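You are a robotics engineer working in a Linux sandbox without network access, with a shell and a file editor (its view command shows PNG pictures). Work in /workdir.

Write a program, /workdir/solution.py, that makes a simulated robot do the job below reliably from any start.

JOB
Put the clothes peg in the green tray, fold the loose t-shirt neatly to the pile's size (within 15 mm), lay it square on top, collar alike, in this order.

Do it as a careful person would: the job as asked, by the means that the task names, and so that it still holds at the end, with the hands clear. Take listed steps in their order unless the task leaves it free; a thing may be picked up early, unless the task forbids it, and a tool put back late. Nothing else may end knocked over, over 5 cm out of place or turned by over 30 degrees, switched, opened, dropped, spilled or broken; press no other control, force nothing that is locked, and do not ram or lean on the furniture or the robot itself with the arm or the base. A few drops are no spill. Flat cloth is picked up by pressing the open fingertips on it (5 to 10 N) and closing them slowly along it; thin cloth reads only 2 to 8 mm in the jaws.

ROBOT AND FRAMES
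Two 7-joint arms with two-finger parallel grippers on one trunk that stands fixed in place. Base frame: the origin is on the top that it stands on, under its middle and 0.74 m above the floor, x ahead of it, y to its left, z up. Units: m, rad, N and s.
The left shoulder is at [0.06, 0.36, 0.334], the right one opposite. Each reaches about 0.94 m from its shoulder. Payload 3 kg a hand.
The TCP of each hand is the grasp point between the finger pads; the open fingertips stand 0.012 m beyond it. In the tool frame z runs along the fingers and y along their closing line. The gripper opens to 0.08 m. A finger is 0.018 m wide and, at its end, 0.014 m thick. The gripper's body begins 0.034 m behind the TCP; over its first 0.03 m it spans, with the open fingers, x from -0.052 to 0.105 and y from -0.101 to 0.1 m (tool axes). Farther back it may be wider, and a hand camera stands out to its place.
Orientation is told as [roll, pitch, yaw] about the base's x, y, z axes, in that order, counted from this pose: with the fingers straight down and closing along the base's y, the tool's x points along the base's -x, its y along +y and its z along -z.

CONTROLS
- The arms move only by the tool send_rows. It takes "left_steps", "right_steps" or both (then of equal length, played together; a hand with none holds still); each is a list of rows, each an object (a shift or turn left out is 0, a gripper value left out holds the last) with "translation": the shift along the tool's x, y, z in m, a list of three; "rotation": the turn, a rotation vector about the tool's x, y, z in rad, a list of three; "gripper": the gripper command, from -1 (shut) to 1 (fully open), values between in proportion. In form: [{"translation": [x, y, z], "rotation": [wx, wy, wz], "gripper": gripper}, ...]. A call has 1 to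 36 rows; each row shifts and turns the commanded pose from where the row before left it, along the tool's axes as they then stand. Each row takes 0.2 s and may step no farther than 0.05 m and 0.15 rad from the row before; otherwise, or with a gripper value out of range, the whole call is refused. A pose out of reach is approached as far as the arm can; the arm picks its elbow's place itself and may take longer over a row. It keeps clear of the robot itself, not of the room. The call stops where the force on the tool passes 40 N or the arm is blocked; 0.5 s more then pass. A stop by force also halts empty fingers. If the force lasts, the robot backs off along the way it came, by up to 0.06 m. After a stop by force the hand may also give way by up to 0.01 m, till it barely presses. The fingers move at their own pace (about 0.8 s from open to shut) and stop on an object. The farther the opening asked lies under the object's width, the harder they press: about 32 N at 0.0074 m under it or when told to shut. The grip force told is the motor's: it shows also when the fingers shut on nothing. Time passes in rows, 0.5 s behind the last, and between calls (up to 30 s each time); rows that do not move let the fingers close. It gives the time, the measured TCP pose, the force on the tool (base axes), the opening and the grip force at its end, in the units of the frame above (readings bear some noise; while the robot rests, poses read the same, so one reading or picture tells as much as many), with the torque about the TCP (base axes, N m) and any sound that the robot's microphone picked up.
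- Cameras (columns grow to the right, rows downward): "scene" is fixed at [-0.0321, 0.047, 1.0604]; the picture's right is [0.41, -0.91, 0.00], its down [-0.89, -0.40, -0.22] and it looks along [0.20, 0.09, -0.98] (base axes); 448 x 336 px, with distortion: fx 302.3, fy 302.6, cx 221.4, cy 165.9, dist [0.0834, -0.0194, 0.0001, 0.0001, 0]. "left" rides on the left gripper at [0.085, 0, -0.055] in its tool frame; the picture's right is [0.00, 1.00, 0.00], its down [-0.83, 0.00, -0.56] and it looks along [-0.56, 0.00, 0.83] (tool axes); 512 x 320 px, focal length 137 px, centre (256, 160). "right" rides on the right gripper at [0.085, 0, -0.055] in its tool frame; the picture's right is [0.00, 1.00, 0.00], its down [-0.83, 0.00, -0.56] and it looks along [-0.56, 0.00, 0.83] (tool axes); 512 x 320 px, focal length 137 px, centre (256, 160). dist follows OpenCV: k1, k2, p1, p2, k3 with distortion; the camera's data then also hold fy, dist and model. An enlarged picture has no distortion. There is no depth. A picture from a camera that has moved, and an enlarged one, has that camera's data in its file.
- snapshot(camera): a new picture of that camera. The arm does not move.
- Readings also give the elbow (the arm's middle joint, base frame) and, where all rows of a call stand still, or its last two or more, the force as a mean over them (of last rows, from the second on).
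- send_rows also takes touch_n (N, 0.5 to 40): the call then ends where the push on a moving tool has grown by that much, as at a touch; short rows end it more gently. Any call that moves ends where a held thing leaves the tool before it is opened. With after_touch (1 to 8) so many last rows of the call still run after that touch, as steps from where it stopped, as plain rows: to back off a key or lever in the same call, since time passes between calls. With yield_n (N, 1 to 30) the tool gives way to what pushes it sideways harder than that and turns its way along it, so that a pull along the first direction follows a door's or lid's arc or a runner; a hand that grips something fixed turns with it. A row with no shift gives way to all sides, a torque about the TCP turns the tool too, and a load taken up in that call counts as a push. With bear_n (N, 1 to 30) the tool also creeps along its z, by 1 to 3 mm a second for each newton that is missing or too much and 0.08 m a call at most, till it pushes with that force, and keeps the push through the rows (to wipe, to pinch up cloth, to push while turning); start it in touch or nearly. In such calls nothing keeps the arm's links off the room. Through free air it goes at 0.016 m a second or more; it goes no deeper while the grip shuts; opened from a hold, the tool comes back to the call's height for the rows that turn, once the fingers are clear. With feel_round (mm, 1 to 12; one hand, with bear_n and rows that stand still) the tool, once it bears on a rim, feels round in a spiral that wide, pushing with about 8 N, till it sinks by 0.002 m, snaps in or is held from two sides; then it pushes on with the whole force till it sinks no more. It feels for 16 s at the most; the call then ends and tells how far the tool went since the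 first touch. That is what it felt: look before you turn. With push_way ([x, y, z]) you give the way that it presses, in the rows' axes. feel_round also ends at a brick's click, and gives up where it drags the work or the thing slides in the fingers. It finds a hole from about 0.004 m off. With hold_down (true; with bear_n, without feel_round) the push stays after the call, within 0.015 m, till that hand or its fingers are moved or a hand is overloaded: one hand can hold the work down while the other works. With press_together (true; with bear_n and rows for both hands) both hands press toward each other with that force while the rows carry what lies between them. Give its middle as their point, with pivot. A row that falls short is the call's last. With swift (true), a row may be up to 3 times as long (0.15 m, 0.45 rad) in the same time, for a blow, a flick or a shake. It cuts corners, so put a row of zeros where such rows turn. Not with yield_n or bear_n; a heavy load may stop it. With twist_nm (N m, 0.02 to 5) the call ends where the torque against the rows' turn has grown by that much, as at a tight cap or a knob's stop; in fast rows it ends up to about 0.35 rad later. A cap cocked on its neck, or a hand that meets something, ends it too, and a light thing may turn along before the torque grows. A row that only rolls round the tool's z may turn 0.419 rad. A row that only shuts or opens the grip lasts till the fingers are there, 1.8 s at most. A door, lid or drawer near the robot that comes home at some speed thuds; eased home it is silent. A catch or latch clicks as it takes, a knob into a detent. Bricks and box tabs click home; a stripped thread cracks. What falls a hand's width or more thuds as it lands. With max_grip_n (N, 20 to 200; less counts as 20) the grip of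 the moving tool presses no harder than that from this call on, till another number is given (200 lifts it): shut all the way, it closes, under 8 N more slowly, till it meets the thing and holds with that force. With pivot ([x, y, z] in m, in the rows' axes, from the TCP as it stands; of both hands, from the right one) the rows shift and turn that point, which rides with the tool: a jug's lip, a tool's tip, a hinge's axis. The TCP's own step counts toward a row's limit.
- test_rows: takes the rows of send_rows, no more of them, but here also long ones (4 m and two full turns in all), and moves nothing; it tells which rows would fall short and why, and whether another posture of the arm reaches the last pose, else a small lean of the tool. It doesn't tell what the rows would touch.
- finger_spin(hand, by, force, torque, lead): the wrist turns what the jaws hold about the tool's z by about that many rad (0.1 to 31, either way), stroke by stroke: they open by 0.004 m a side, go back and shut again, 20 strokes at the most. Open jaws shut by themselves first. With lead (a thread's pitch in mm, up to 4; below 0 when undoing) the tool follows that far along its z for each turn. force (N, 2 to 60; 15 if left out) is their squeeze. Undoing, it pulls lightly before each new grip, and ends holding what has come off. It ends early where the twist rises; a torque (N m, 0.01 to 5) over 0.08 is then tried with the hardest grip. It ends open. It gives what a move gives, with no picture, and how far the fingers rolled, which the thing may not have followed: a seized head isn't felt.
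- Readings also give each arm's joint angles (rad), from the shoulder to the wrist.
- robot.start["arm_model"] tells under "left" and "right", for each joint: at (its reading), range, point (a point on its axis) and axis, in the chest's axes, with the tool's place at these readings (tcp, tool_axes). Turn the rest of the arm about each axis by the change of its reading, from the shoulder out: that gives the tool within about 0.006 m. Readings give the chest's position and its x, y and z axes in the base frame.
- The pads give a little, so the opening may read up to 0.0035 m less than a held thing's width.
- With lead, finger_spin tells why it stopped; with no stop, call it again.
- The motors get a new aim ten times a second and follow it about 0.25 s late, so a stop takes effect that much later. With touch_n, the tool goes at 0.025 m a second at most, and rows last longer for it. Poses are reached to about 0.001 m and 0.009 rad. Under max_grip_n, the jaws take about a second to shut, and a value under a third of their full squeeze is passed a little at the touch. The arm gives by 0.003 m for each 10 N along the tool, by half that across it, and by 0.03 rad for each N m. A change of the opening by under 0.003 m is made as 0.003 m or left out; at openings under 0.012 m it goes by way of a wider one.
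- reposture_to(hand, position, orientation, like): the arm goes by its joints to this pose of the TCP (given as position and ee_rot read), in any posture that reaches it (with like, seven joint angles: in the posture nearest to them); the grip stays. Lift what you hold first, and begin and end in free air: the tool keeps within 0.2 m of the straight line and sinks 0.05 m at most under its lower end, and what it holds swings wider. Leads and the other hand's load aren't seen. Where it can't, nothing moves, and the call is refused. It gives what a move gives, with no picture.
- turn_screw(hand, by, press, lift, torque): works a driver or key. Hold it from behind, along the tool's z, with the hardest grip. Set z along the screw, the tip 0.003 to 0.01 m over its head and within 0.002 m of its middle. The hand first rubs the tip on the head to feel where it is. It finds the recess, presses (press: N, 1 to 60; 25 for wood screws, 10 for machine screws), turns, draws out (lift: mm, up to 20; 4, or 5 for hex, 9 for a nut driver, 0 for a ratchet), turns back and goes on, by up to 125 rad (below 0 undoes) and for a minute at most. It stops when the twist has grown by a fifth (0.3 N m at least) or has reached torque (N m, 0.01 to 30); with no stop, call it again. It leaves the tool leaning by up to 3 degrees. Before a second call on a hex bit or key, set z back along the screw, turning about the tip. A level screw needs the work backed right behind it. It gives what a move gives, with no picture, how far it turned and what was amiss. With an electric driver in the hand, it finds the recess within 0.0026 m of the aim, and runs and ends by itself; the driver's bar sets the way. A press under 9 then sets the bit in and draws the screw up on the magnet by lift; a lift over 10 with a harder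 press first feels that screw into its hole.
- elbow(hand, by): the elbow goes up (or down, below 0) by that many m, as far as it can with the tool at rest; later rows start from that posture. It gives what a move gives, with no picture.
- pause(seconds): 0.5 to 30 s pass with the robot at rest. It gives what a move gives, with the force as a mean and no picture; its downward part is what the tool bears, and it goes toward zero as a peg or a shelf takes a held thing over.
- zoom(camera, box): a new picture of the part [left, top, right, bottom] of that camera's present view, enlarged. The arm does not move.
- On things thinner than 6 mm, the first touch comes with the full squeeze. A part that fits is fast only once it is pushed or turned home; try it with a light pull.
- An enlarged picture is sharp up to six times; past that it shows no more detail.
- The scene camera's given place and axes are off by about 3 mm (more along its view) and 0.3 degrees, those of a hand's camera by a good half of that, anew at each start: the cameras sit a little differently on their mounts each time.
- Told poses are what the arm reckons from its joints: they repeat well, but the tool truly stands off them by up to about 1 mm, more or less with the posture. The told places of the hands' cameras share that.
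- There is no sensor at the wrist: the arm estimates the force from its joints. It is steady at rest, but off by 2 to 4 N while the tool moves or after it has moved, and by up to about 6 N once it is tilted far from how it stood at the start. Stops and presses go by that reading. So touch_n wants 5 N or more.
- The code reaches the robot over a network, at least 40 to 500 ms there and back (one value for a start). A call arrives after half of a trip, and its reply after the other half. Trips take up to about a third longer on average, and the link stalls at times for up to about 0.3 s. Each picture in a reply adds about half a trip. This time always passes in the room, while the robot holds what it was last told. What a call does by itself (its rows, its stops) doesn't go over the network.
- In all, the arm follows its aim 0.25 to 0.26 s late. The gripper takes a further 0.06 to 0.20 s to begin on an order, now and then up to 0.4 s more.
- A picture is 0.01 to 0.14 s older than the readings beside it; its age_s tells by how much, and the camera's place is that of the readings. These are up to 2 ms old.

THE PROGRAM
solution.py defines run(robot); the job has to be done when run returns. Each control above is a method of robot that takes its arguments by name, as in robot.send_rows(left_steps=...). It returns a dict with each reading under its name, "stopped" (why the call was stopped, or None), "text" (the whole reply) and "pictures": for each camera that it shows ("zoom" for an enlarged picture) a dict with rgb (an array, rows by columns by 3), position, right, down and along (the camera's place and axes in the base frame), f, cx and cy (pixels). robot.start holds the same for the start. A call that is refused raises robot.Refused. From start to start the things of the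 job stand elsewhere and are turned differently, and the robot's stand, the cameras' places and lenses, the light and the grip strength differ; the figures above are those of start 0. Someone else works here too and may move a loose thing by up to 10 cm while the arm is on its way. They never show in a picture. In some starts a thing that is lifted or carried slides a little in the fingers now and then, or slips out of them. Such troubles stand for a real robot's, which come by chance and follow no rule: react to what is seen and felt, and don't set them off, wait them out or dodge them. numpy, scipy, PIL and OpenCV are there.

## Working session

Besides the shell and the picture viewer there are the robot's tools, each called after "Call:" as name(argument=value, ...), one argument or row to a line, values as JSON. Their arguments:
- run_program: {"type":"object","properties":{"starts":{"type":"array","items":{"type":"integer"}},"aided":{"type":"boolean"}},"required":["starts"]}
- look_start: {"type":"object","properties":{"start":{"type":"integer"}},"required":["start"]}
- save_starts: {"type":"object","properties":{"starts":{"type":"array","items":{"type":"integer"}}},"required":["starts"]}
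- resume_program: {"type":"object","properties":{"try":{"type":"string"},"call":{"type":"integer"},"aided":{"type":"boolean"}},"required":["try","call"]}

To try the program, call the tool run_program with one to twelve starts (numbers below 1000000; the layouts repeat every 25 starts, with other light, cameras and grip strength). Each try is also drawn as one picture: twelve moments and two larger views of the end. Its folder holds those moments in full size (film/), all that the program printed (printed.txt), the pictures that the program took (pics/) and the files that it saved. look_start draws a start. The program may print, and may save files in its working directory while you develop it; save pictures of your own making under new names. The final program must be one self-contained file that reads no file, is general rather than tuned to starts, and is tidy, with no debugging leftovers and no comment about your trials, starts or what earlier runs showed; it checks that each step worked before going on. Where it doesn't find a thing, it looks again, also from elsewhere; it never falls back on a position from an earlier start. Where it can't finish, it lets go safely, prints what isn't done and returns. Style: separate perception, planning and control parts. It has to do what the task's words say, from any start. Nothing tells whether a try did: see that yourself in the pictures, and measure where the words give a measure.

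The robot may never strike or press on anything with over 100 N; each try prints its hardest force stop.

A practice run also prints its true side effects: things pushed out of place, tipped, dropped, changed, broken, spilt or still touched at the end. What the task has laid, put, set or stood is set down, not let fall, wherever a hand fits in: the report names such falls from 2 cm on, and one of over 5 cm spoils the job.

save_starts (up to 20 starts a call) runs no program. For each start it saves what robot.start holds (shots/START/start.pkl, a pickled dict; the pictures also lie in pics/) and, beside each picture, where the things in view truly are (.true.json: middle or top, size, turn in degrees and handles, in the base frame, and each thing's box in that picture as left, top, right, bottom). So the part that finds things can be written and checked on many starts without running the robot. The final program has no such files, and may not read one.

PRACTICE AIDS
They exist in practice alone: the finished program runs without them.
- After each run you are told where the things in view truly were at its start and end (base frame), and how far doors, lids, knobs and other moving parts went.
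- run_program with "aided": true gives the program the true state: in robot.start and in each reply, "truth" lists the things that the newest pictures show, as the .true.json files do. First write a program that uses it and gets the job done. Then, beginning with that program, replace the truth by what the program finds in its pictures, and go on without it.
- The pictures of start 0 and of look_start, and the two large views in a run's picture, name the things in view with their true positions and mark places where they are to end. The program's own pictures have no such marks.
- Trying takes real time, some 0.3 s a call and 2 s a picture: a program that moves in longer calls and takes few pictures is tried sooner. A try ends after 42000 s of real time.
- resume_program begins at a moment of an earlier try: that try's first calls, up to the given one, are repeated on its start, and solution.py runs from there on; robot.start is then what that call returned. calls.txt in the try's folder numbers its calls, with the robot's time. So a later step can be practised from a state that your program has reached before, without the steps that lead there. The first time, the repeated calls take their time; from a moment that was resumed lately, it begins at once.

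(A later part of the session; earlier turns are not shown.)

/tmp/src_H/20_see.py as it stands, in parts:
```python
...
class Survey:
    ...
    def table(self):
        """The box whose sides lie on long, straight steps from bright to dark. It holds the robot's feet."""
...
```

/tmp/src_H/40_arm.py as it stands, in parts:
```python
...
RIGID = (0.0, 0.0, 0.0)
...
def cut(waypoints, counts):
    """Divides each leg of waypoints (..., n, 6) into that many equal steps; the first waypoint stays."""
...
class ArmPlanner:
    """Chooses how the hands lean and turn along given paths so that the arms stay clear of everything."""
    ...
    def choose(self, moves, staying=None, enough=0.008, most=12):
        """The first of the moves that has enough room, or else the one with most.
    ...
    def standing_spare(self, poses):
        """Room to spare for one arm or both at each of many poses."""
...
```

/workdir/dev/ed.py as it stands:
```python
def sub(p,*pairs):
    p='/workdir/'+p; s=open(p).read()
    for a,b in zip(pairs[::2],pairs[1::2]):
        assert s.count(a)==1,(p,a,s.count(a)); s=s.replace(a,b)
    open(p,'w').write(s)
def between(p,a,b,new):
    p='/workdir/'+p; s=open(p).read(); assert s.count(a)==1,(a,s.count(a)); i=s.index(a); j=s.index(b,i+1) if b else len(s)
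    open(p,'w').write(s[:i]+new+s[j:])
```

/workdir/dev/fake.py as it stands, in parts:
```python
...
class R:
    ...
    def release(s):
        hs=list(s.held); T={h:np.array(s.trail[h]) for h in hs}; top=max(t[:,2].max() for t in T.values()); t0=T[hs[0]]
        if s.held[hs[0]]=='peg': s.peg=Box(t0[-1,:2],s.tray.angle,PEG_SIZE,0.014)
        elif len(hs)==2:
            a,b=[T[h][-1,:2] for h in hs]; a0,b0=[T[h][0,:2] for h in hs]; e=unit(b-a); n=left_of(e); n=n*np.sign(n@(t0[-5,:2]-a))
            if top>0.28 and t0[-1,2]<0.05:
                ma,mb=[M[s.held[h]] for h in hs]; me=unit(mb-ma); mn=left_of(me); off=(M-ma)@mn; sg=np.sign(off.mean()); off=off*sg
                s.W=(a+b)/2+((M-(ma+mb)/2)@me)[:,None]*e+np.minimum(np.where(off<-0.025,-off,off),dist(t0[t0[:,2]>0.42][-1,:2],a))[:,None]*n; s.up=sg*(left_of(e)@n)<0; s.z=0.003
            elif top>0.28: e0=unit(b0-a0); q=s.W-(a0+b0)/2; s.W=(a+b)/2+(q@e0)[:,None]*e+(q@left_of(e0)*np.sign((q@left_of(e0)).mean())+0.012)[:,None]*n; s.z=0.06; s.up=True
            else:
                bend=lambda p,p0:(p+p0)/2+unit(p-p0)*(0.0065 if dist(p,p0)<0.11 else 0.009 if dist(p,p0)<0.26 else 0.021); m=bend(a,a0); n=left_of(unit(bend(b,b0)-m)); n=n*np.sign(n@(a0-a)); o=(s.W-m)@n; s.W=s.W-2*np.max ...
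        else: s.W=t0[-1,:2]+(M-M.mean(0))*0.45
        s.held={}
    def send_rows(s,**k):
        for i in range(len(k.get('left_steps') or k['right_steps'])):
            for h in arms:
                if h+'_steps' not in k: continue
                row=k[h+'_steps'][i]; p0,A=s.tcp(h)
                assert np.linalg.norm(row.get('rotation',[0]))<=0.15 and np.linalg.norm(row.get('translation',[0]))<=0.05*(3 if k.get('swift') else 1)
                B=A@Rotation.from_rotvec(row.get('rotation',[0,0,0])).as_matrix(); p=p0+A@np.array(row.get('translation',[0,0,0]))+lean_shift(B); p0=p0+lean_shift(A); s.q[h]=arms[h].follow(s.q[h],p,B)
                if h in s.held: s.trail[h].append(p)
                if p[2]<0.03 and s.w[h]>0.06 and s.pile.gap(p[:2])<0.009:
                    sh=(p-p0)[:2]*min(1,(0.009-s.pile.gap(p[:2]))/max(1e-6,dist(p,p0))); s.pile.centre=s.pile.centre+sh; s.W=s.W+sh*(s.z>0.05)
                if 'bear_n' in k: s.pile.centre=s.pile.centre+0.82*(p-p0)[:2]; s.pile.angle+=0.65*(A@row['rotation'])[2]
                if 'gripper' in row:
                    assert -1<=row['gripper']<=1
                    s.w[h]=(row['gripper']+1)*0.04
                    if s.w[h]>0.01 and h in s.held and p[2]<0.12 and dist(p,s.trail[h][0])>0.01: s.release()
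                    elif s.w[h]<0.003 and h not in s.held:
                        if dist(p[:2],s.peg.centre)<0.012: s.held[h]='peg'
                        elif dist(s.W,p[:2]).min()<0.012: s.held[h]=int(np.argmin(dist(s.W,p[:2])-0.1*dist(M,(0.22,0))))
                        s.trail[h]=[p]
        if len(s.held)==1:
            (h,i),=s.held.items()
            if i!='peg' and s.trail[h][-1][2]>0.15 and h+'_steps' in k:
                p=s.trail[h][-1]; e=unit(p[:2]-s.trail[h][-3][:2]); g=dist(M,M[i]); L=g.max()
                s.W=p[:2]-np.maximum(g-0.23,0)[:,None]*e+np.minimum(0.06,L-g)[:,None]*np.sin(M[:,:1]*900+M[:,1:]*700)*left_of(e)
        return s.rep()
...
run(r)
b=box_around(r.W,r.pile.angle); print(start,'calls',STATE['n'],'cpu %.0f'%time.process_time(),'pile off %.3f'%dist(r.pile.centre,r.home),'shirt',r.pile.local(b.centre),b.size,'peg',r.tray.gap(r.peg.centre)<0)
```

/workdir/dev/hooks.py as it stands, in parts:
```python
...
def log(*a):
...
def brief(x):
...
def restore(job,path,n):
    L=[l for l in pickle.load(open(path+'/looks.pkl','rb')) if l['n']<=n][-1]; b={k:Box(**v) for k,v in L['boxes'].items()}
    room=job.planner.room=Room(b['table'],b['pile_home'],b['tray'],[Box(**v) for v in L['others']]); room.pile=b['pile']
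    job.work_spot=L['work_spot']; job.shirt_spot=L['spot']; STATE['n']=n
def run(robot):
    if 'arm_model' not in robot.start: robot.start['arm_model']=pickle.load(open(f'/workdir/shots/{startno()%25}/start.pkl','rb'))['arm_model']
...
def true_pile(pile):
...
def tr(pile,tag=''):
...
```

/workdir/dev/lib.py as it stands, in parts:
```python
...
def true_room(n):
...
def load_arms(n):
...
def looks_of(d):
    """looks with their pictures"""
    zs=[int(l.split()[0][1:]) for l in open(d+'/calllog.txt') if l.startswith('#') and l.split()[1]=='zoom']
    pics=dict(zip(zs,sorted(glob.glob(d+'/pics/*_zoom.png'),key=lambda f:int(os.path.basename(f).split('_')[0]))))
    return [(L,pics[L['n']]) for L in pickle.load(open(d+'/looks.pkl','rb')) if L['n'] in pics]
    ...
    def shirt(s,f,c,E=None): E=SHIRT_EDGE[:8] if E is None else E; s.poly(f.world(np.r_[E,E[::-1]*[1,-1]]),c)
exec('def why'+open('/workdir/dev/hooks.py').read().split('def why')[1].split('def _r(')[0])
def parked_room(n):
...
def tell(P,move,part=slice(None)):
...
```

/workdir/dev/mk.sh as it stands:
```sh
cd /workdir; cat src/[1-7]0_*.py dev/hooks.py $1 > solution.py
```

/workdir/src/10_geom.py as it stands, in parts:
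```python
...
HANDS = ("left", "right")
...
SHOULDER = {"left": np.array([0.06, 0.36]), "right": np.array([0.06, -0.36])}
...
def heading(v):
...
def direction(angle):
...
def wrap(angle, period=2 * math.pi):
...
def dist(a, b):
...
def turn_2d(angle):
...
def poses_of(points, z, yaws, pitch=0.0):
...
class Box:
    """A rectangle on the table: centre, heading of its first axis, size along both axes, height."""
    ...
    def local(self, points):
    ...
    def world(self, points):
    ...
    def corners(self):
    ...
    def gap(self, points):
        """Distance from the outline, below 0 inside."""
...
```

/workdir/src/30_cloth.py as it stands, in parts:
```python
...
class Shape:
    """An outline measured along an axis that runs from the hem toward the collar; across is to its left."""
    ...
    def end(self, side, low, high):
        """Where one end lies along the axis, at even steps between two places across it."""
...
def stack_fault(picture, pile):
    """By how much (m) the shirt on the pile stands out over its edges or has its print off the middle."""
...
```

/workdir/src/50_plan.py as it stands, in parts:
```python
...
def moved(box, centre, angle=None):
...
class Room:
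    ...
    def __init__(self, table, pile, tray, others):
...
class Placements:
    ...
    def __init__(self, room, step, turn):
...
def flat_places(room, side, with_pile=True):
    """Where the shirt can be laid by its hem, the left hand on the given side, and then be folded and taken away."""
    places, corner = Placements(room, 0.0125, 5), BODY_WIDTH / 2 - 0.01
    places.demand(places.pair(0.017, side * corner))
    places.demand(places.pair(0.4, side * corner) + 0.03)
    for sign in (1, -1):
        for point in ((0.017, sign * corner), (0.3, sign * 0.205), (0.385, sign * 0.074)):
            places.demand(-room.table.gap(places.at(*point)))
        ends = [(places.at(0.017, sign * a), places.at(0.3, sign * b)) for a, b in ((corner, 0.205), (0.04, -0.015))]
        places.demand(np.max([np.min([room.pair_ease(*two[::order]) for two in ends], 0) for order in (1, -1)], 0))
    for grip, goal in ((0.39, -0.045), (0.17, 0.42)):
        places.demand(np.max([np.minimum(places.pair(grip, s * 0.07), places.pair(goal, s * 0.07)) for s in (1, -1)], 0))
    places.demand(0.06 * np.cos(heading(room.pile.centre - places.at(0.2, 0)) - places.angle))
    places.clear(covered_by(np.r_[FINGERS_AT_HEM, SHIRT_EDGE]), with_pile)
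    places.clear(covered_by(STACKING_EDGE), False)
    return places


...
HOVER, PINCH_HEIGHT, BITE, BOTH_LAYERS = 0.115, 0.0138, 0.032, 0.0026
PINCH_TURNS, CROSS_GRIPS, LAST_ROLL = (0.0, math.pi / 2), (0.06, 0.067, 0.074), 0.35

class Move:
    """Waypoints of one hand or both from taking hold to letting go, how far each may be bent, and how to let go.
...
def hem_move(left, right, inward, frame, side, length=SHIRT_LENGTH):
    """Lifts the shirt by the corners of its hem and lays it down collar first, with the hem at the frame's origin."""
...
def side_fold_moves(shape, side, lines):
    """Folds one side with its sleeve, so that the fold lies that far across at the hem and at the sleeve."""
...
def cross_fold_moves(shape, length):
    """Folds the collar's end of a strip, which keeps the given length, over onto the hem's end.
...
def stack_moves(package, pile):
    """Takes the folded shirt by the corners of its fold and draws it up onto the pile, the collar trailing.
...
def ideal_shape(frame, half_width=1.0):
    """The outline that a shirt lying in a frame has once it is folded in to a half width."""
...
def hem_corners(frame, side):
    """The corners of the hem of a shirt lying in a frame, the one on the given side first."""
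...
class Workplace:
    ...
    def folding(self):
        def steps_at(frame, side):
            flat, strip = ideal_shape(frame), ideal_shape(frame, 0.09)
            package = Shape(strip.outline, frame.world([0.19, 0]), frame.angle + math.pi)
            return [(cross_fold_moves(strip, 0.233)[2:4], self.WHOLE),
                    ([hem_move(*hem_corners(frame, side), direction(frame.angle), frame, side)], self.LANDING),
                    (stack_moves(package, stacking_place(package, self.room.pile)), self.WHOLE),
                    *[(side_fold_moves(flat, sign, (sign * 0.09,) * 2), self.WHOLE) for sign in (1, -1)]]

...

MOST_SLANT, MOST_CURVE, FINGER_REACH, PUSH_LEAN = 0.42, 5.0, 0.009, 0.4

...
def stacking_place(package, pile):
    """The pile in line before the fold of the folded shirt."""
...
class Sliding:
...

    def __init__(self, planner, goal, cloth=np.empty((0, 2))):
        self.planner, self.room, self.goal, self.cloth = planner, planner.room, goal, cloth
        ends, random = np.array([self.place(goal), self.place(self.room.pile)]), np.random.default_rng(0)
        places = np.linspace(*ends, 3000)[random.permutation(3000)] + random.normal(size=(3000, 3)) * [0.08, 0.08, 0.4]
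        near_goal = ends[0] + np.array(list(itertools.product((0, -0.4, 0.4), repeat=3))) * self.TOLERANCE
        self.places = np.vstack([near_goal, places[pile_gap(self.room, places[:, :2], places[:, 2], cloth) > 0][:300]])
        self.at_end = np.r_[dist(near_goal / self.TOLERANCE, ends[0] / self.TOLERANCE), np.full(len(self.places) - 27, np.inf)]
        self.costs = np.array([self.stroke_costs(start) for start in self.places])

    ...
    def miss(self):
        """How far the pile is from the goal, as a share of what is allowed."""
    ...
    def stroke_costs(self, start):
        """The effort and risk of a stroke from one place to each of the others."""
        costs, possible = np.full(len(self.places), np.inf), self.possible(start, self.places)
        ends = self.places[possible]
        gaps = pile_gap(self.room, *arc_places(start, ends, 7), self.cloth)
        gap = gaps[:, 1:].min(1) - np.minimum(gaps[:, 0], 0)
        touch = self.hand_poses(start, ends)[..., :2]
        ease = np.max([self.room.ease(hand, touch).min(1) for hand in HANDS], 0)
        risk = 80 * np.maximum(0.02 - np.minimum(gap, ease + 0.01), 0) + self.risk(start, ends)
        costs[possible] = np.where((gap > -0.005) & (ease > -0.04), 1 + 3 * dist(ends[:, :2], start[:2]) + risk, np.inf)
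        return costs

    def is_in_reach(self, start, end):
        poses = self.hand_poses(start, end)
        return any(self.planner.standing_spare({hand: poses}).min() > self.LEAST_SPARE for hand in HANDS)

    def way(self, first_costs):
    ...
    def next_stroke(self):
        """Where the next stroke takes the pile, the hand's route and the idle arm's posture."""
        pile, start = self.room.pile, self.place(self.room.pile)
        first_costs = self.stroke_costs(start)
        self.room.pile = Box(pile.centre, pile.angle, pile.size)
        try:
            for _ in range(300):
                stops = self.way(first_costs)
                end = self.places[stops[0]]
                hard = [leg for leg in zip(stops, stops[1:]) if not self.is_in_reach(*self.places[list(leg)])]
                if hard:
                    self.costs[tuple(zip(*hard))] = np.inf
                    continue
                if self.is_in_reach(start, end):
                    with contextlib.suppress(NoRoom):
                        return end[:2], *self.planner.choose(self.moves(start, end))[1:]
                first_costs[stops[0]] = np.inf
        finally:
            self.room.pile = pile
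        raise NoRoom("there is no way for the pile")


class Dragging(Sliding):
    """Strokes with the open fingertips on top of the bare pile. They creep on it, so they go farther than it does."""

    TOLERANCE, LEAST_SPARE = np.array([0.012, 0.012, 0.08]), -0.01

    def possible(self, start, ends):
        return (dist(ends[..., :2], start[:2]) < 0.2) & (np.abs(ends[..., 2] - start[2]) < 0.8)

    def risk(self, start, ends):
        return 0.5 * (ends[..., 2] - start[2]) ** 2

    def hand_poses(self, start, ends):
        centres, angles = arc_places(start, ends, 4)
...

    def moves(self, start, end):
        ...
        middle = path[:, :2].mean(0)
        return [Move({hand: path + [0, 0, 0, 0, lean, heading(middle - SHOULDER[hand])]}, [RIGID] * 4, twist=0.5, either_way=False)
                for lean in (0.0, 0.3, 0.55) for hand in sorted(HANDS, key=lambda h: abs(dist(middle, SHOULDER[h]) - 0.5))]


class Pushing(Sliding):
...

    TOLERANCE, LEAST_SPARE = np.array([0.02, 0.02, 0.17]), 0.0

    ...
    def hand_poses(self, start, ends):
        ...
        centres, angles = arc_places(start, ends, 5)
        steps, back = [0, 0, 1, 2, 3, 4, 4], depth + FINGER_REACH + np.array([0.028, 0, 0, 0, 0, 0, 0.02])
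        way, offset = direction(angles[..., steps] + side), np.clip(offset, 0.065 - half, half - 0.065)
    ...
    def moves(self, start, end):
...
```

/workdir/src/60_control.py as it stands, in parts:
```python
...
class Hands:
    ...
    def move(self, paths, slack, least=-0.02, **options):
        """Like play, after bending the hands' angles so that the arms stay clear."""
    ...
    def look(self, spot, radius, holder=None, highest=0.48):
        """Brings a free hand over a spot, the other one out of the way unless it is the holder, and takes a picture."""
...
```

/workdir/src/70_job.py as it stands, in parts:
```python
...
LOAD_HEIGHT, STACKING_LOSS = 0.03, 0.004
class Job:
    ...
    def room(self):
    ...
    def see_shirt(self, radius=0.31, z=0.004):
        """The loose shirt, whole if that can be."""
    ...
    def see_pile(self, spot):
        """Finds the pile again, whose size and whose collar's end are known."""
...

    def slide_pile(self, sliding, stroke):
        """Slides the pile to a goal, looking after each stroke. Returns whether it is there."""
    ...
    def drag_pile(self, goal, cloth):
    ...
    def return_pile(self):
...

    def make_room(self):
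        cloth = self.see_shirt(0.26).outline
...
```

View /tmp/t.png

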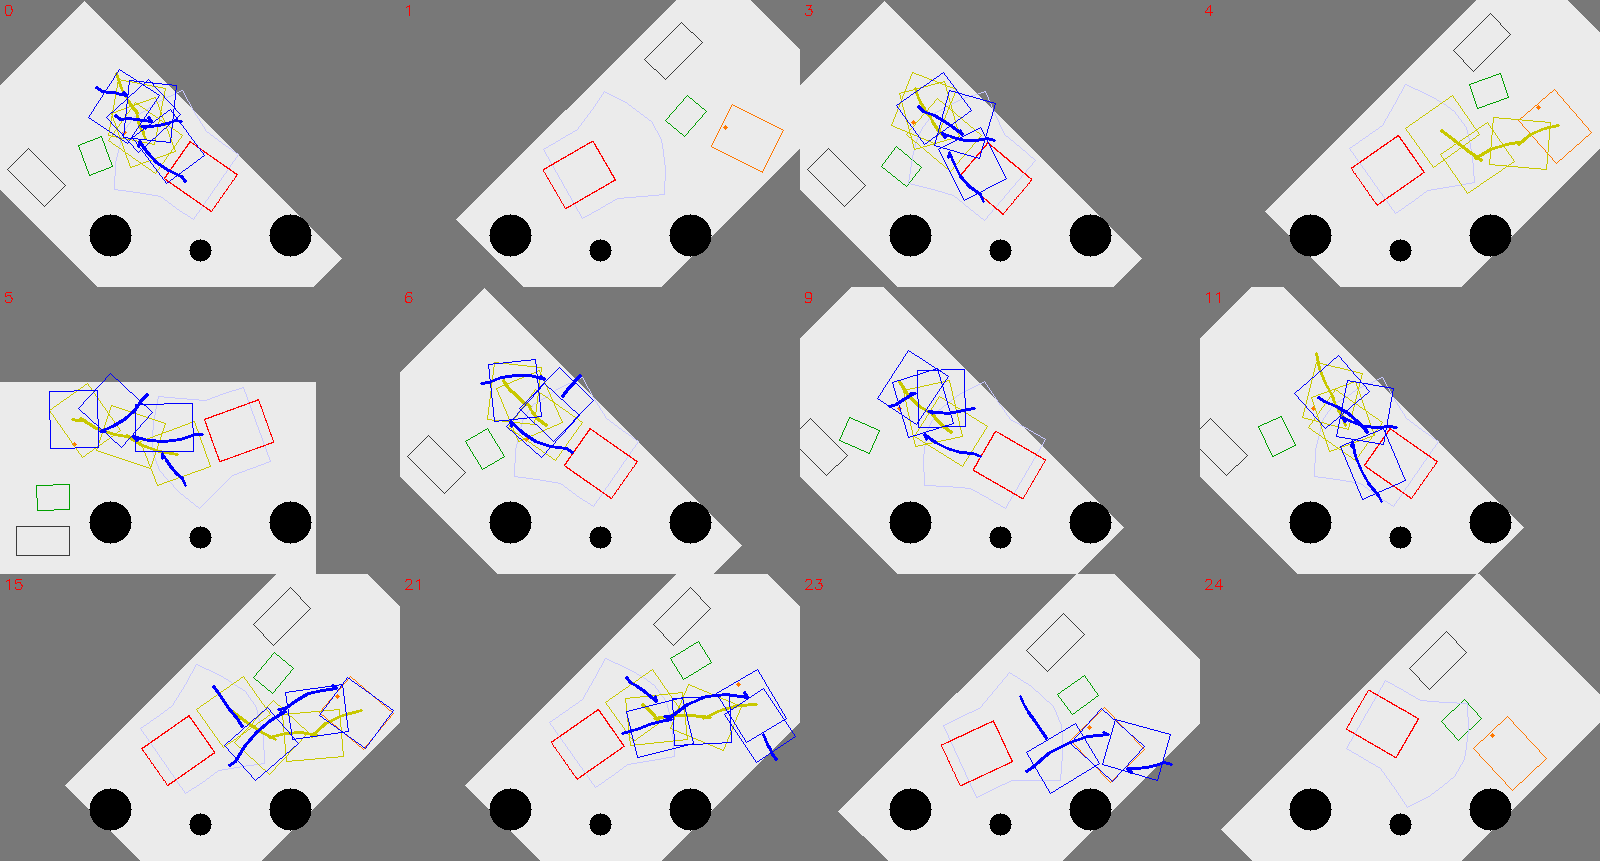

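```bash
cd /workdir/dev; tail -n 4 ../runs/057_start59/calls.txt; cat > x5.py <<'E'
_sp=Job.see_pile
def _s2(s,spot):
    r=_sp(s,spot); tp=true_pile(s.room.pile); log('  truth pile',brief(tp)); tr(tp); return r
Job.see_pile=_s2
def experiment(job):
    job.finish=lambda:None
    restore(job,'/workdir/runs/057_start59',260); job.load=LOAD_HEIGHT; job.see_pile(job.room.pile.centre); pile=job.room.pile
    job.return_pile(); stack_fault(job.hands.look(job.room.pile.centre,0.24,highest=0.24),job.room.pile)
    _hp=Dragging.hand_poses; Dragging.hand_poses=lambda s,a,b:_hp(s,a,b)+[0,0,0.006,0,0,0]
    job.drag_pile(pile,np.empty((0,2))); stack_fault(job.hands.look(job.room.pile.centre,0.24,highest=0.24),job.room.pile)
E
sh mk.sh dev/x5.py
```

```text
248 436.8 s reposture_to
249 438.9 s reposture_to
250 439.0 s snapshot
251 439.1 s zoom
```

Call:
resume_program(
  try="057_start59",
  call=249,
  aided=true,
)

```text
start 59: the program ran to its end; ended at 500 s after 43 calls; force stops 0; side effects: none; picture: runs/058_start59/film.png
truly, at the start (base frame, m): clothes peg middle [0.12, -0.003, 0.007], turned -87.0 degrees; green tray top [0.407, 0.563, 0.004], turned 157.0 degrees; orange t-shirt middle [0.361, 0.198, 0.022], its own corners (two of the hem, then the upper outer ends) [[0.414, 0.215, 0.003], [0.356, 0.192, 0.002], [0.335, 0.263, 0.001], [0.391, 0.078, 0.001]], the middle of its top edge [0.311, 0.168, 0.002], 22% lying open; green tray middle [0.407, 0.563, 0.014], turned 67.0 degrees; price sign middle [0.362, 0.727, 0.067], turned 45.0 degrees; folded orange t-shirt middle [0.6, 0.351, 0.031], turned 57.0 degrees; folded orange t-shirt middle [0.59, 0.36, 0.01], turned 54.0 degrees
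truly, at the end (base frame, m): clothes peg middle [0.403, 0.564, 0.011], turned 99.0 degrees; green tray top [0.407, 0.563, 0.004], turned 157.0 degrees; orange t-shirt middle [0.597, 0.335, 0.055], its own corners (two of the hem, then the upper outer ends) [[0.518, 0.331, 0.051], [0.551, 0.4, 0.05], [0.624, 0.409, 0.051], [0.55, 0.3, 0.051]], the middle of its top edge [0.496, 0.402, 0.043], 29% lying open; folded orange t-shirt middle [0.574, 0.354, 0.01], turned 54.0 degrees; green tray middle [0.407, 0.563, 0.014], turned 67.0 degrees
CRASH
```

```bash
cd /workdir/dev; cut -c1-250 ../runs/058_start59/log.txt | grep -v choose; ls ../runs/058_start59/pics/*zoom.png | sed 's/.*\///' | tr '\n' ' '
```

```text
[263 4m] < see_pile Box([0.466 0.241],-139,[0.24  0.199])
[263 4m]   truth pile Box([0.458 0.238],-141,[0.229 0.189])
[263 4m]   truth  bodies [([7, -15], -4.0), ([0, 0], 0.0)] pts [[46, 52, 51], [55, -24, 50], [1, -72, 51], [1, 60, 50], [103, 3, 43]] 0.075 0.29
[263 4m] > return_pile 
[263 4m] way 1 0.1s ['left'] [[484, 110, 185], [599, 352, 147]]
[272 5m] < see_pile Box([0.514 0.111],-168,[0.24  0.198])
[272 5m]   truth pile Box([0.506 0.112],-170,[0.229 0.189])
[272 5m]   truth  bodies [([3, -6], -4.0), ([0, 0], 0.0)] pts [[46, 52, 51], [55, -25, 50], [-1, -72, 51], [1, 60, 50], [102, 3, 43]] 0.075 0.3
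[272 5m] way 1 0.0s ['left'] [[599, 352, 147]]
[282 6m] < see_pile Box([0.572 0.347],150,[0.239 0.193])
[282 6m]   truth pile Box([0.57  0.356],-214,[0.229 0.189])
[282 6m]   truth  bodies [([10, 1], -3.0), ([0, 0], 0.0)] pts [[45, 52, 51], [56, -24, 50], [0, -72, 51], [0, 60, 51], [103, 5, 43]] 0.075 0.29
[282 6m] way 4 0.0s ['left'] [[553, 290, 153], [599, 352, 147]]
[292 6m] < see_pile Box([0.557 0.286],161,[0.24  0.192])
[292 6m]   truth pile Box([0.553 0.294],-203,[0.229 0.189])
[292 6m]   truth  bodies [([8, -4], -2.0), ([0, 0], 0.0)] pts [[45, 52, 51], [56, -24, 50], [1, -71, 51], [1, 60, 51], [102, 5, 43]] 0.075 0.3
[292 6m] way 1 0.0s ['left'] [[599, 352, 147]]
[300 7m] < see_pile Box([0.586 0.34 ],150,[0.24  0.192])
[300 7m]   truth pile Box([0.584 0.349],-214,[0.229 0.189])
[300 7m]   truth  bodies [([11, 1], -2.0), ([0, 0], 0.0)] pts [[45, 52, 51], [56, -24, 50], [0, -72, 51], [1, 60, 51], [103, 5, 43]] 0.075 0.29
[300 7m] < return_pile True
[303 7m]   truth  bodies [([17, -6], -5.7), ([6, -7], -3.7)] pts [[54, 42, 51], [60, -34, 50], [1, -79, 51], [10, 53, 51], [108, -8, 43]] 0.075 0.29
[303 7m] Traceback (most recent call last):
  File "solution.py", line 2210, in run
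    try: experiment(job)
         ~~~~~~~~~~^^^^^
  File "solution.py", line 2272, in experiment
    job.return_pile(); stack_fault(job.hands.look(job.room.pile.centre,0.24,highest=0.24),job.room.pile)
                       ~~~~~~~~~~~^^^^^^^^^^^^^^^^^^^^^^^^^^^^^^^^^^^^^^^^^^^^^^^^^^^^^^^^^^^^^^^^^^^^^^
  File "solution.py", line 2253, in stack_fault
    t=STATE['truth']; tp=true_pile(pile); mm=lambda a:(np.array(a)*1000).round().astype(int); STATE['looks'].append({**STATE['looks'][-1],'n':STATE['n'],'truth':t,'stage':'stack','spot':pile.centre,'z':0.056,'true_pile':vars(tp).copy(),'boxes':{**STA
                                                                                                                       ~~~~~~~~~~~~~~^^^^
IndexError: list index out of range

294_zoom.png 304_zoom.png 314_zoom.png 325_zoom.png 333_zoom.png 336_zoom.png 
```

```bash
cd /workdir/dev; python3 - <<'E'
from ed import *
sub('dev/hooks.py',"STATE['n']=n\n","STATE['n']=n; STATE['looks'].append(L)\n")
sub('dev/x5.py',"    job.return_pile(); stack_fault(job.hands.look(job.room.pile.centre,0.24,highest=0.24),job.room.pile)\n","    stack_fault(job.hands.look(job.room.pile.centre,0.24,highest=0.24),job.room.pile)\n","job.drag_pile(pile,","job.drag_pile(job.room.pile_home,")
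sub('dev/lib.py',"pics=dict(zip(zs,sorted(glob.glob(d+'/pics/*_zoom.png'),key=lambda f:int(os.path.basename(f).split('_')[0]))))","pics=dict(zip(zs[::-1],sorted(glob.glob(d+'/pics/*_zoom.png'),key=lambda f:-int(os.path.basename(f).split('_')[0]))))")
E
sh mk.sh dev/x5.py
```

```text
(no output)
```

Call:
resume_program(
  try="057_start59",
  call=249,
  aided=true,
)

```text
start 59: the program ran to its end; ended at 477 s after 34 calls; force stops 0; side effects: none; picture: runs/059_start59/film.png
truly, at the start (base frame, m): clothes peg middle [0.12, -0.003, 0.007], turned -87.0 degrees; green tray top [0.407, 0.563, 0.004], turned 157.0 degrees; orange t-shirt middle [0.361, 0.198, 0.022], its own corners (two of the hem, then the upper outer ends) [[0.414, 0.215, 0.003], [0.356, 0.192, 0.002], [0.335, 0.263, 0.001], [0.391, 0.078, 0.001]], the middle of its top edge [0.311, 0.168, 0.002], 22% lying open; green tray middle [0.407, 0.563, 0.014], turned 67.0 degrees; price sign middle [0.362, 0.727, 0.067], turned 45.0 degrees; folded orange t-shirt middle [0.6, 0.351, 0.031], turned 57.0 degrees; folded orange t-shirt middle [0.59, 0.36, 0.01], turned 54.0 degrees
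truly, at the end (base frame, m): clothes peg middle [0.403, 0.564, 0.011], turned 99.0 degrees; green tray top [0.407, 0.563, 0.004], turned 157.0 degrees; orange t-shirt middle [0.611, 0.348, 0.054], its own corners (two of the hem, then the upper outer ends) [[0.531, 0.355, 0.05], [0.572, 0.416, 0.052], [0.644, 0.421, 0.051], [0.559, 0.318, 0.051]], the middle of its top edge [0.526, 0.426, 0.043], 29% lying open; folded orange t-shirt middle [0.599, 0.363, 0.031], turned 50.0 degrees; folded orange t-shirt middle [0.595, 0.375, 0.01], turned 46.0 degrees; green tray middle [0.407, 0.563, 0.014], turned 67.0 degrees
```

```bash
cd /workdir/dev; cut -c1-200 ../runs/059_start59/log.txt | grep -v 'choose\|STOPPED'; python3 sv.py 059:59;  python3 -c "
import cv2
cv2.imwrite('/tmp/t.png',cv2.resize(cv2.imread('/tmp/t.png'),None,fx=1.5,fy=1.5))"
```

```text
[263 0m] < see_pile Box([0.466 0.241],-139,[0.24  0.199])
[263 0m]   truth pile Box([0.458 0.238],-141,[0.229 0.189])
[263 0m]   truth  bodies [([7, -15], -4.0), ([0, 0], 0.0)] pts [[46, 52, 51], [55, -24, 50], [1, -72, 51], [1, 60, 50], [103, 3, 43]] 0.075 0.29
[266 0m]   truth  bodies [([15, -18], -6.1), ([8, -3], -2.1)] pts [[56, 47, 51], [62, -29, 50], [6, -75, 51], [11, 57, 50], [111, -3, 43]] 0.075 0.29
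[266 0m]   final [[46, 52], [55, -24], [1, -72], [1, 60], [103, 3]] z 43 rect [[103, -70], [88, 102], [-122, 82], [-107, -89]] 0.075 0.29 pile err [-8  2] 2.1
[266 0m] < stack_fault 0.008
[266 0m] > drag_pile  Box([0.599 0.352],147,[0.228 0.19 ]) []
[266 0m] way 1 0.0s ['left'] [[549, 303, 185], [599, 352, 147]]
[275 1m] < see_pile Box([0.557 0.303],178,[0.238 0.195])
[275 1m]   truth pile Box([0.549 0.308],-185,[0.229 0.189])
[275 1m]   truth  bodies [([4, -9], -3.0), ([0, 0], 0.0)] pts [[46, 52, 50], [54, -24, 50], [0, -71, 51], [1, 61, 50], [99, 1, 43]] 0.076 0.29
[275 1m] way 1 0.0s ['left'] [[599, 352, 147]]
[283 2m] < see_pile Box([0.602 0.353],141,[0.236 0.196])
[283 2m]   truth pile Box([0.599 0.363],-220,[0.229 0.189])
[283 2m]   truth  bodies [([11, -7], -4.0), ([0, 0], 0.0)] pts [[47, 50, 51], [55, -26, 51], [-2, -75, 51], [2, 60, 51], [95, -7, 43]] 0.074 0.29
[283 2m] way 1 0.0s ['left'] [[599, 352, 147]]
[291 3m] < see_pile Box([0.601 0.353],142,[0.237 0.193])
[291 3m]   truth pile Box([0.599 0.363],-220,[0.229 0.189])
[291 3m]   truth  bodies [([11, -7], -4.0), ([0, 0], 0.0)] pts [[47, 50, 50], [55, -23, 52], [3, -73, 51], [2, 60, 51], [96, -1, 43]] 0.074 0.29
[291 3m] < drag_pile True
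[294 3m]   truth  bodies [([19, -13], -6.3), ([8, -6], -2.3)] pts [[57, 42, 50], [62, -32, 52], [8, -80, 51], [12, 54, 51], [104, -12, 43]] 0.074 0.29
[294 3m]   final [[47, 50], [55, -23], [3, -73], [2, 60], [96, -1]] z 43 rect [[87, 97], [-121, 82], [-108, -89], [98, -72]] 0.074 0.29 pile err [-8  6] 2.3
[294 3m] < stack_fault 0.007
[294 3m] END
```

View /tmp/t.png

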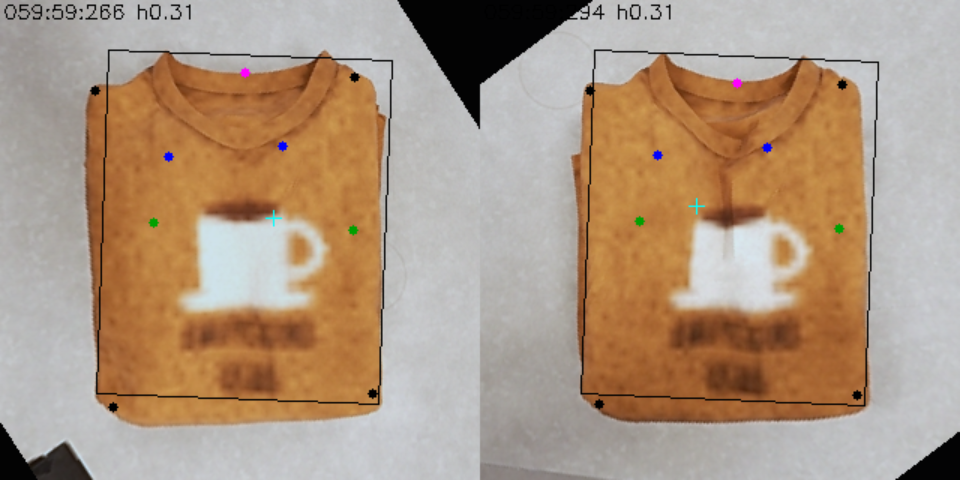

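```bash
cd /workdir/dev; grep -a "choose\|route" ../runs/056_start59/calllog.txt | head -8 | cut -c1-200; cat > s3.py <<'E'
from lib import *
from multiprocessing import Pool
room=true_room(9); room.pile=moved(room.pile,room.pile.centre+0.1*direction(0.785)); P=ArmPlanner(load_arms(9),room)
def one(a):
    ang,cx,cy=a; f=Box(np.array([cx,cy])-0.2*direction(math.radians(ang)),math.radians(ang),(0,0))
    flat,st=ideal_shape(f),ideal_shape(f,0.09); pk=Shape(st.outline,f.world([0.19,0]),f.angle+math.pi); M=cross_fold_moves(st,0.233)
    s=lambda m,p=slice(None):' '.join(tell(P,m,p).split()[:2]).split(':')[0].replace('0.0','').ljust(19)
    print(a,'tab %.3f'%-room.table.gap(f.world([[0.017,-0.149],[0.3,-0.205]])).max(),s(M[2]),s(M[4]),'|',s(stack_moves(pk,stacking_place(pk,room.pile))[0]),'|',s(hem_move(*hem_corners(f,1),direction(f.angle),f,1),slice(-6,None)),'|',*[s(side_fold_moves(flat,g,(g*0.09,)*2)[0]) for g in (1,-1)],flush=True)
Pool(2).map(one,[(a,*c) for a in (25,35,45,55,65) for c in ((0.35,0.13),(0.365,0.145),(0.38,0.16),(0.375,0.115))],1)
E
export OMP_NUM_THREADS=1 OPENBLAS_NUM_THREADS=1; time python3 s3.py | sort
```

```text
    route choose r.under@2/8:-0.006 arms@6/8:-0.003
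    route choose arms@2/8:-0.027 l.pile@2/8:-0.001
    route choose r.under@6/8:-0.006 l.pole@7/8:-0.002
    route choose arms@7/8:-0.015 r.pole@8/8:-0.012
    route choose arms@7/8:0.006
    route choose r.pole@7/8:-0.008 arms@7/8:-0.007
    route choose arms@1/8:-0.005 l.pole@7/8:0.003
    route choose l.pile@2/8:-0.014 arms@7/8:-0.011
(25, 0.35, 0.13) tab -0.005 -08 l.limit@6/8     -05 arms@5/8        | 08                  | 05 l.limit@3/5      | 18                  26                 
(25, 0.365, 0.145) tab -0.005 -00 arms@6/8        01 arms@5/8         | 10                  | 01 l.limit@3/5      | 15                  27                 
(25, 0.375, 0.115) tab -0.034 00 arms@5/8         02 arms@7/8         | 11                  | 10                  | 24                  25                 
(25, 0.38, 0.16) tab -0.005 00 arms@7/8         -02 arms@2/8        | 09                  | 01 l.limit@4/5      | 10                  40                 
(35, 0.35, 0.13) tab 0.002 -05 arms@2/8        01 r.under@6/8      | 09                  | 14                  | 16                  20                 
(35, 0.365, 0.145) tab 0.002 -05 r.under@6/8     08                  | 08                  | 16                  | 18                  33                 
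(35, 0.375, 0.115) tab -0.026 01 arms@1/8         06 arms@4/8         | 08                  | 20                  | 25                  23                 
(35, 0.38, 0.16) tab 0.002 -02 r.under@2/8     -01 l.pole@7/8      | 08                  | 11                  | 22                  46                 
(45, 0.35, 0.13) tab 0.016 -01 arms@7/8        01 arms@4/8         | 11                  | 16                  | 10                  31                 
(45, 0.365, 0.145) tab 0.016 -02 arms@7/8        11                  | 09                  | 18                  | 13                  44                 
(45, 0.375, 0.115) tab -0.012 09                  10                  | 10                  | 21                  | 18                  36                 
(45, 0.38, 0.16) tab 0.016 07 arms@1/8         10                  | 03 l.limit@1/9      | 17                  | 15                  51                 
(55, 0.35, 0.13) tab 0.037 -00 arms@1/8        10                  | -06 r.reach@7/9     | 18                  | -07 l.limit@1/8     26                 
(55, 0.365, 0.145) tab 0.037 01 r.under@2/8      09                  | -07 arms@1/9        | 21                  | 04 l.limit@1/8      32                 
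(55, 0.375, 0.115) tab 0.009 03 arms@3/8         11                  | 04 l.limit@1/9      | 25                  | 11                  43                 
(55, 0.38, 0.16) tab 0.037 09                  08                  | -32 r.reach@9/9     | 11                  | 10                  38                 
(65, 0.35, 0.13) tab 0.019 00 arms@1/8         -01 l.limit@1/8     | 03 l.limit@5/9      | 22                  | -76 l.limit@1/8     26                 
(65, 0.365, 0.145) tab 0.019 00 arms@1/8         02 arms@1/8         | -21 arms@7/9        | 17                  | -49 l.limit@1/8     19                 
(65, 0.375, 0.115) tab -0.010 11                  09                  | -26 arms@8/9        | 21                  | -22 l.limit@1/8     31                 
(65, 0.38, 0.16) tab 0.019 -17 arms@1/8        -07 l.reach@3/8     | -88 r.reach@9/9     | 25                  | -18 l.limit@1/8     26                 
real	0m33.516s
user	1m3.017s
sys	0m2.174s
```

```bash
cd /workdir/dev; python3 - <<'E'
from ed import *
P='src/50_plan.py'
sub(P,"((0.39, -0.045), (0.17, 0.42))","((0.39, -0.04), (0.17, 0.445))","(0.06, 0.067, 0.074), 0.35","(0.072, 0.076), 0.35","cross_fold_moves(strip, 0.233)[2:4]","cross_fold_moves(strip, 0.233)[2:]",
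"""        touch = self.hand_poses(start, ends)[..., :2]
        ease = np.max([self.room.ease(hand, touch).min(1) for hand in HANDS], 0)
""","""        poses = self.hand_poses(start, ends)
        wrists = poses[..., :2] + 0.2 * poses[..., 4:5] * direction(poses[..., 5])
        ease = np.max([np.minimum(self.room.ease(hand, wrists), dist(wrists, SHOULDER[hand]) - self.NEAREST).min(1)
                       for hand in HANDS], 0)
""","(ease > -0.04)","(ease > -0.03)",
"""        poses = self.hand_poses(start, end)
        return any(self.planner.standing_spare({hand: poses}).min() > self.LEAST_SPARE for hand in HANDS)
""","""        return (move for move in self.moves(start, end) if self.planner.standing_spare(move.paths).min() > -0.003)
""","def is_in_reach","def moves_in_reach","if not self.is_in_reach(*self.places[list(leg)])","if not any(self.moves_in_reach(*self.places[list(leg)]))",
"""                if self.is_in_reach(start, end):
                    with contextlib.suppress(NoRoom):
                        return end[:2], *self.planner.choose(self.moves(start, end))[1:]
""","""                with contextlib.suppress(NoRoom):
                    return end[:2], *self.planner.choose(self.moves_in_reach(start, end), most=4)[1:]
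""","TOLERANCE, LEAST_SPARE = np.array([0.012, 0.012, 0.08]), -0.01","TOLERANCE, NEAREST = np.array([0.012, 0.012, 0.08]), 0.2",
"TOLERANCE, LEAST_SPARE = np.array([0.02, 0.02, 0.17]), 0.0","TOLERANCE, NEAREST = np.array([0.022, 0.022, 0.17]), 0.3",
"""        return [Move({hand: path + [0, 0, 0, 0, lean, heading(middle - SHOULDER[hand])]}, [RIGID] * 4, twist=0.5, either_way=False)
                for lean in (0.0, 0.3, 0.55) for hand in sorted(HANDS, key=lambda h: abs(dist(middle, SHOULDER[h]) - 0.5))]
""","""        hands = sorted(HANDS, key=lambda hand: abs(dist(middle, SHOULDER[hand]) - 0.5))
        return [Move({hand: path + [0, 0, 0, 0, lean, heading(middle - SHOULDER[hand])]}, [RIGID] * 4, twist=0.5,
                     either_way=False) for lean in (0.0, 0.3, 0.5, 0.7) for hand in hands]
""","0.42, 5.0, 0.009, 0.4","0.42, 5.0, 0.003, 0.4","np.array([0.028, 0, 0, 0, 0, 0, 0.02])","np.array([0.04, 0, 0, 0, 0, 0, 0.025])")
E
cat > s4.py <<'E'
from lib import *
room=true_room(21); room.pile=moved(room.pile,(3,3)); room.tray=moved(room.tray,(3,3)); P=ArmPlanner(load_arms(9),room); R=np.arange(0.14,0.5,0.01)
for rel in range(-180,180,30):
    way=math.radians(rel); s=P.standing_spare({'right':poses_of(SHOULDER['right']+R[:,None]*[1,0],0.018,way+math.pi,0.4)})
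    r=R[np.argmax(s>0)]; print('push',rel,'%.2f wrist %.2f'%(r,dist([r,0],0.08*direction(way))),end='; ')
for lean in (0,0.3,0.5,0.7):
  for y in (-0.5,0,0.5):
    s=P.standing_spare({'right':poses_of(SHOULDER['right']+R[:,None]*[1,0],0.05,y,lean)}); print('drag',lean,y,'%.2f'%R[np.argmax(s>0)],end='; ')
E
python3 s4.py; export OMP_NUM_THREADS=1 OPENBLAS_NUM_THREADS=1; time python3 s2.py 0 1 3 4 9 21 23 24
```

```text
push -180 0.21 wrist 0.29; push -150 0.21 wrist 0.28; push -120 0.22 wrist 0.27; push -90 0.24 wrist 0.25; push -60 0.29 wrist 0.26; push -30 0.47 wrist 0.40; push 0 0.44 wrist 0.36; push 30 0.14 wrist 0.08; push 60 0.29 wrist 0.26; push 90 0.22 wrist 0.23; push 120 0.20 wrist 0.25; push 150 0.21 wrist 0.28; drag 0 -0.5 0.31; drag 0 0 0.31; drag 0 0.5 0.31; drag 0.3 -0.5 0.25; drag 0.3 0 0.25; drag 0.3 0.5 0.25; drag 0.5 -0.5 0.20; drag 0.5 0 0.20; drag 0.5 0.5 0.20; drag 0.7 -0.5 0.16; drag 0.7 0 0.16; drag 0.7 0.5 0.16; 1 [0.265 0.15 ] 300 fold 0.012  t6 | 4 strokes 4 ways t1 slide 0.008  | 5 strokes 8 ways t1
0 [ 0.228 -0.05 ] 50 fold 0.002 arms@1/8:0.002 r.pile@2/8:0.004 t16 | 3 strokes 3 ways t1 slide 0.008  | 4 strokes 4 ways t1
4 [0.265 0.125] 305 fold 0.009  t10 | 3 strokes 3 ways t1 slide 0.008  | 4 strokes 4 ways t0
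9 [ 0.215 -0.025] 45 fold 0.005 arms@6/8:0.005 r.pile@2/8:0.006 t15 | 2 strokes 2 ways t1 slide 0.009  | 3 strokes 3 ways t1
21 [0.265 0.15 ] 300 fold 0.010  t6 | 3 strokes 3 ways t1 slide 0.016  | 4 strokes 9 ways t1
3 [ 0.203 -0.037] 45 fold -0.002 arms@7/8:-0.002 l.limit@4/8:0.003 t53 | 3 strokes 3 ways t1 slide 0.010  | 3 strokes 3 ways t0
23 [0.24  0.175] 300 fold 0.003 l.sign@1/8:0.003 arms@2/8:0.003 t57 | 3 strokes 3 ways t1 slide -0.001 arms@7/9:-0.001 l.sign@7/9:0.005 | 5 strokes 10 ways t2
24 [0.44 0.15] 240 fold -0.011 r.wall@7/8:-0.011 t53 | 4 strokes 4 ways t1 slide 0.004 l.obase@8/9:0.004 FAIL | 0 strokes 1 ways t0
real	1m59.416s
user	3m49.333s
sys	0m0.654s
```

```bash
cd /workdir/dev; python3 - <<'E'
from ed import *
P='src/50_plan.py'; J='src/70_job.py'
sub(P,"np.array([0.022, 0.022, 0.17]), 0.3","np.array([0.024, 0.024, 0.24]), 0.275")
between(J,"    def slide_pile","    def make_room",'''    def slide_pile(self, *ways):
        """Slides the pile to a goal, each stroke in the first of the ways that is open. Returns whether it is there."""
        for _ in range(14):
            if ways[0].miss() < 1:
                break
            for sliding in ways:
                with contextlib.suppress(NoRoom):
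                    spot, route, idle = sliding.next_stroke()
                    (self.hands.push if isinstance(sliding, Pushing) else self.hands.drag)(route, idle)
                    break
            else:
                break
            self.see_pile(spot)
        return ways[0].miss() < 1.3

    def drag_pile(self, goal, cloth):
        return self.slide_pile(Dragging(self.planner, goal, (0.012, 0.08), cloth))

    def return_pile(self):
        """Puts the pile back where it stood; pressing on a shirt that lies on it is the last resort."""
        if not self.load:
            return self.drag_pile(self.room.pile_home, self.see_shirt().outline)
        return self.slide_pile(*[way(self.planner, self.room.pile_home, (0.024, 0.24)) for way in (Pushing, Dragging)])

''')
sub(P,"    TOLERANCE, NEAREST = np.array([0.024, 0.024, 0.24]), 0.275","    NEAREST = 0.275","    TOLERANCE, NEAREST = np.array([0.012, 0.012, 0.08]), 0.2","    NEAREST = 0.2",
"""    def __init__(self, planner, goal, cloth=np.empty((0, 2))):
        self.planner, self.room, self.goal, self.cloth = planner, planner.room, goal, cloth
""","""    def __init__(self, planner, goal, tolerance, cloth=np.empty((0, 2))):
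        self.planner, self.room, self.goal, self.cloth = planner, planner.room, goal, cloth
        self.tolerance = np.array(tolerance)[[0, 0, 1]]
""")
s=open('/workdir/'+P).read().replace('self.TOLERANCE','self.tolerance'); open('/workdir/'+P,'w').write(s)
sub('dev/fake.py',"elif top>0.28: e0=","elif t0[-1,2]>0.06: e0=","else 0.021); m=","else 0.012); s.up=dist(a,a0)>0.35; m=",
"""                if p[2]<0.03 and s.w[h]>0.06 and s.pile.gap(p[:2])<0.009:
                    sh=(p-p0)[:2]*min(1,(0.009-s.pile.gap(p[:2]))/max(1e-6,dist(p,p0))); s.pile.centre=s.pile.centre+sh; s.W=s.W+sh*(s.z>0.05)
                if 'bear_n' in k: s.pile.centre=s.pile.centre+0.82*(p-p0)[:2]; s.pile.angle+=0.65*(A@row['rotation'])[2]
""","""                loc=s.pile.local(s.W); tn=(A@row.get('rotation',[0,0,0]))[2]
                if p[2]<0.03 and s.w[h]>0.06 and s.pile.gap(p[:2])<0.005 and abs(p[2]-p0[2])<0.002:
                    kk=min(1,(0.005-s.pile.gap(p[:2]))/max(1e-6,0.8*dist(p,p0))); s.pile.centre=p0[:2]+kk*turn_2d(err)@(p-p0)[:2]+turn_2d(0.9*kk*tn)@(s.pile.centre-p0[:2]); s.pile.angle+=0.9*kk*tn
                if 'bear_n' in k: s.pile.centre=s.pile.centre+0.85*(p-p0)[:2]; s.pile.angle+=0.7*tn
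                if s.z>0.05: s.W=s.pile.world(loc)
                s.near=min(s.near,s.pile.gap(cut(s.tray.corners()[[0,1,2,3,0]],[9]*4)).min())
""","    def send_rows(s,**k):\n","    near=1\n    def send_rows(s,**k):\n        err=np.random.normal()*0.08\n","'shirt',","round(math.degrees(wrap(s.pile.angle-math.radians(TR['pile']['yaw']+90)))),'tray %.3f'%r.near,'shirt',".replace('s.pile','r.pile'))
E
time L="9 1 4 24 3 23" T=260 sh all.sh
```

```text
CRASH 1 calls 571 cpu 110 pile off 0.456 57 tray 0.024 shirt [0.013 0.001] [0.257 0.19 ] peg True 

CRASH 9 calls 564 cpu 154 pile off 0.206 65 tray 0.067 shirt [ 0.014 -0.001] [0.258 0.191] peg True 

CRASH 4 calls 614 cpu 116 pile off 0.477 82 tray 0.028 shirt [ 0.015 -0.   ] [0.259 0.189] peg True 
Still running in the background as job /tmp/bash_jobs.1000/2b51e27ec595 (pid 9446).
```

```bash
kill -- -$(cat /tmp/bash_jobs.1000/2b51e27ec595/pid); grep -v "choose\|shut\|cloth" /tmp/fake/999_start9/log.txt | cut -c1-190 | sed -n '14,34p'; tail -n 8 /tmp/fake/999_start9/log.txt | cut -c1-200
```

```text
 [0.266 0.181]
 [0.267 0.179]
 [0.268 0.177]
 [0.268 0.175]
 [0.27  0.173]
 [0.27  0.171]
 [0.271 0.169]
 [0.272 0.167]
 [0.273 0.165]
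 [0.274 0.163]
 [0.274 0.161]
 [0.276 0.159]
 [0.276 0.157]
 [0.278 0.155]
 [0.278 0.153]
 [0.28  0.151]
 [0.281 0.15 ]
 [0.282 0.148]
 [0.283 0.147]
 [0.285 0.146]
 [0.286 0.144]
  File "<string>", line 1774, in do
  File "<string>", line 1782, in attempt
  File "<string>", line 2163, in g
  File "<string>", line 2095, in fold_and_stack
  File "<string>", line 2260, in stack_fault
  File "<string>", line 2258, in tr
TypeError: 'NoneType' object is not subscriptable
```

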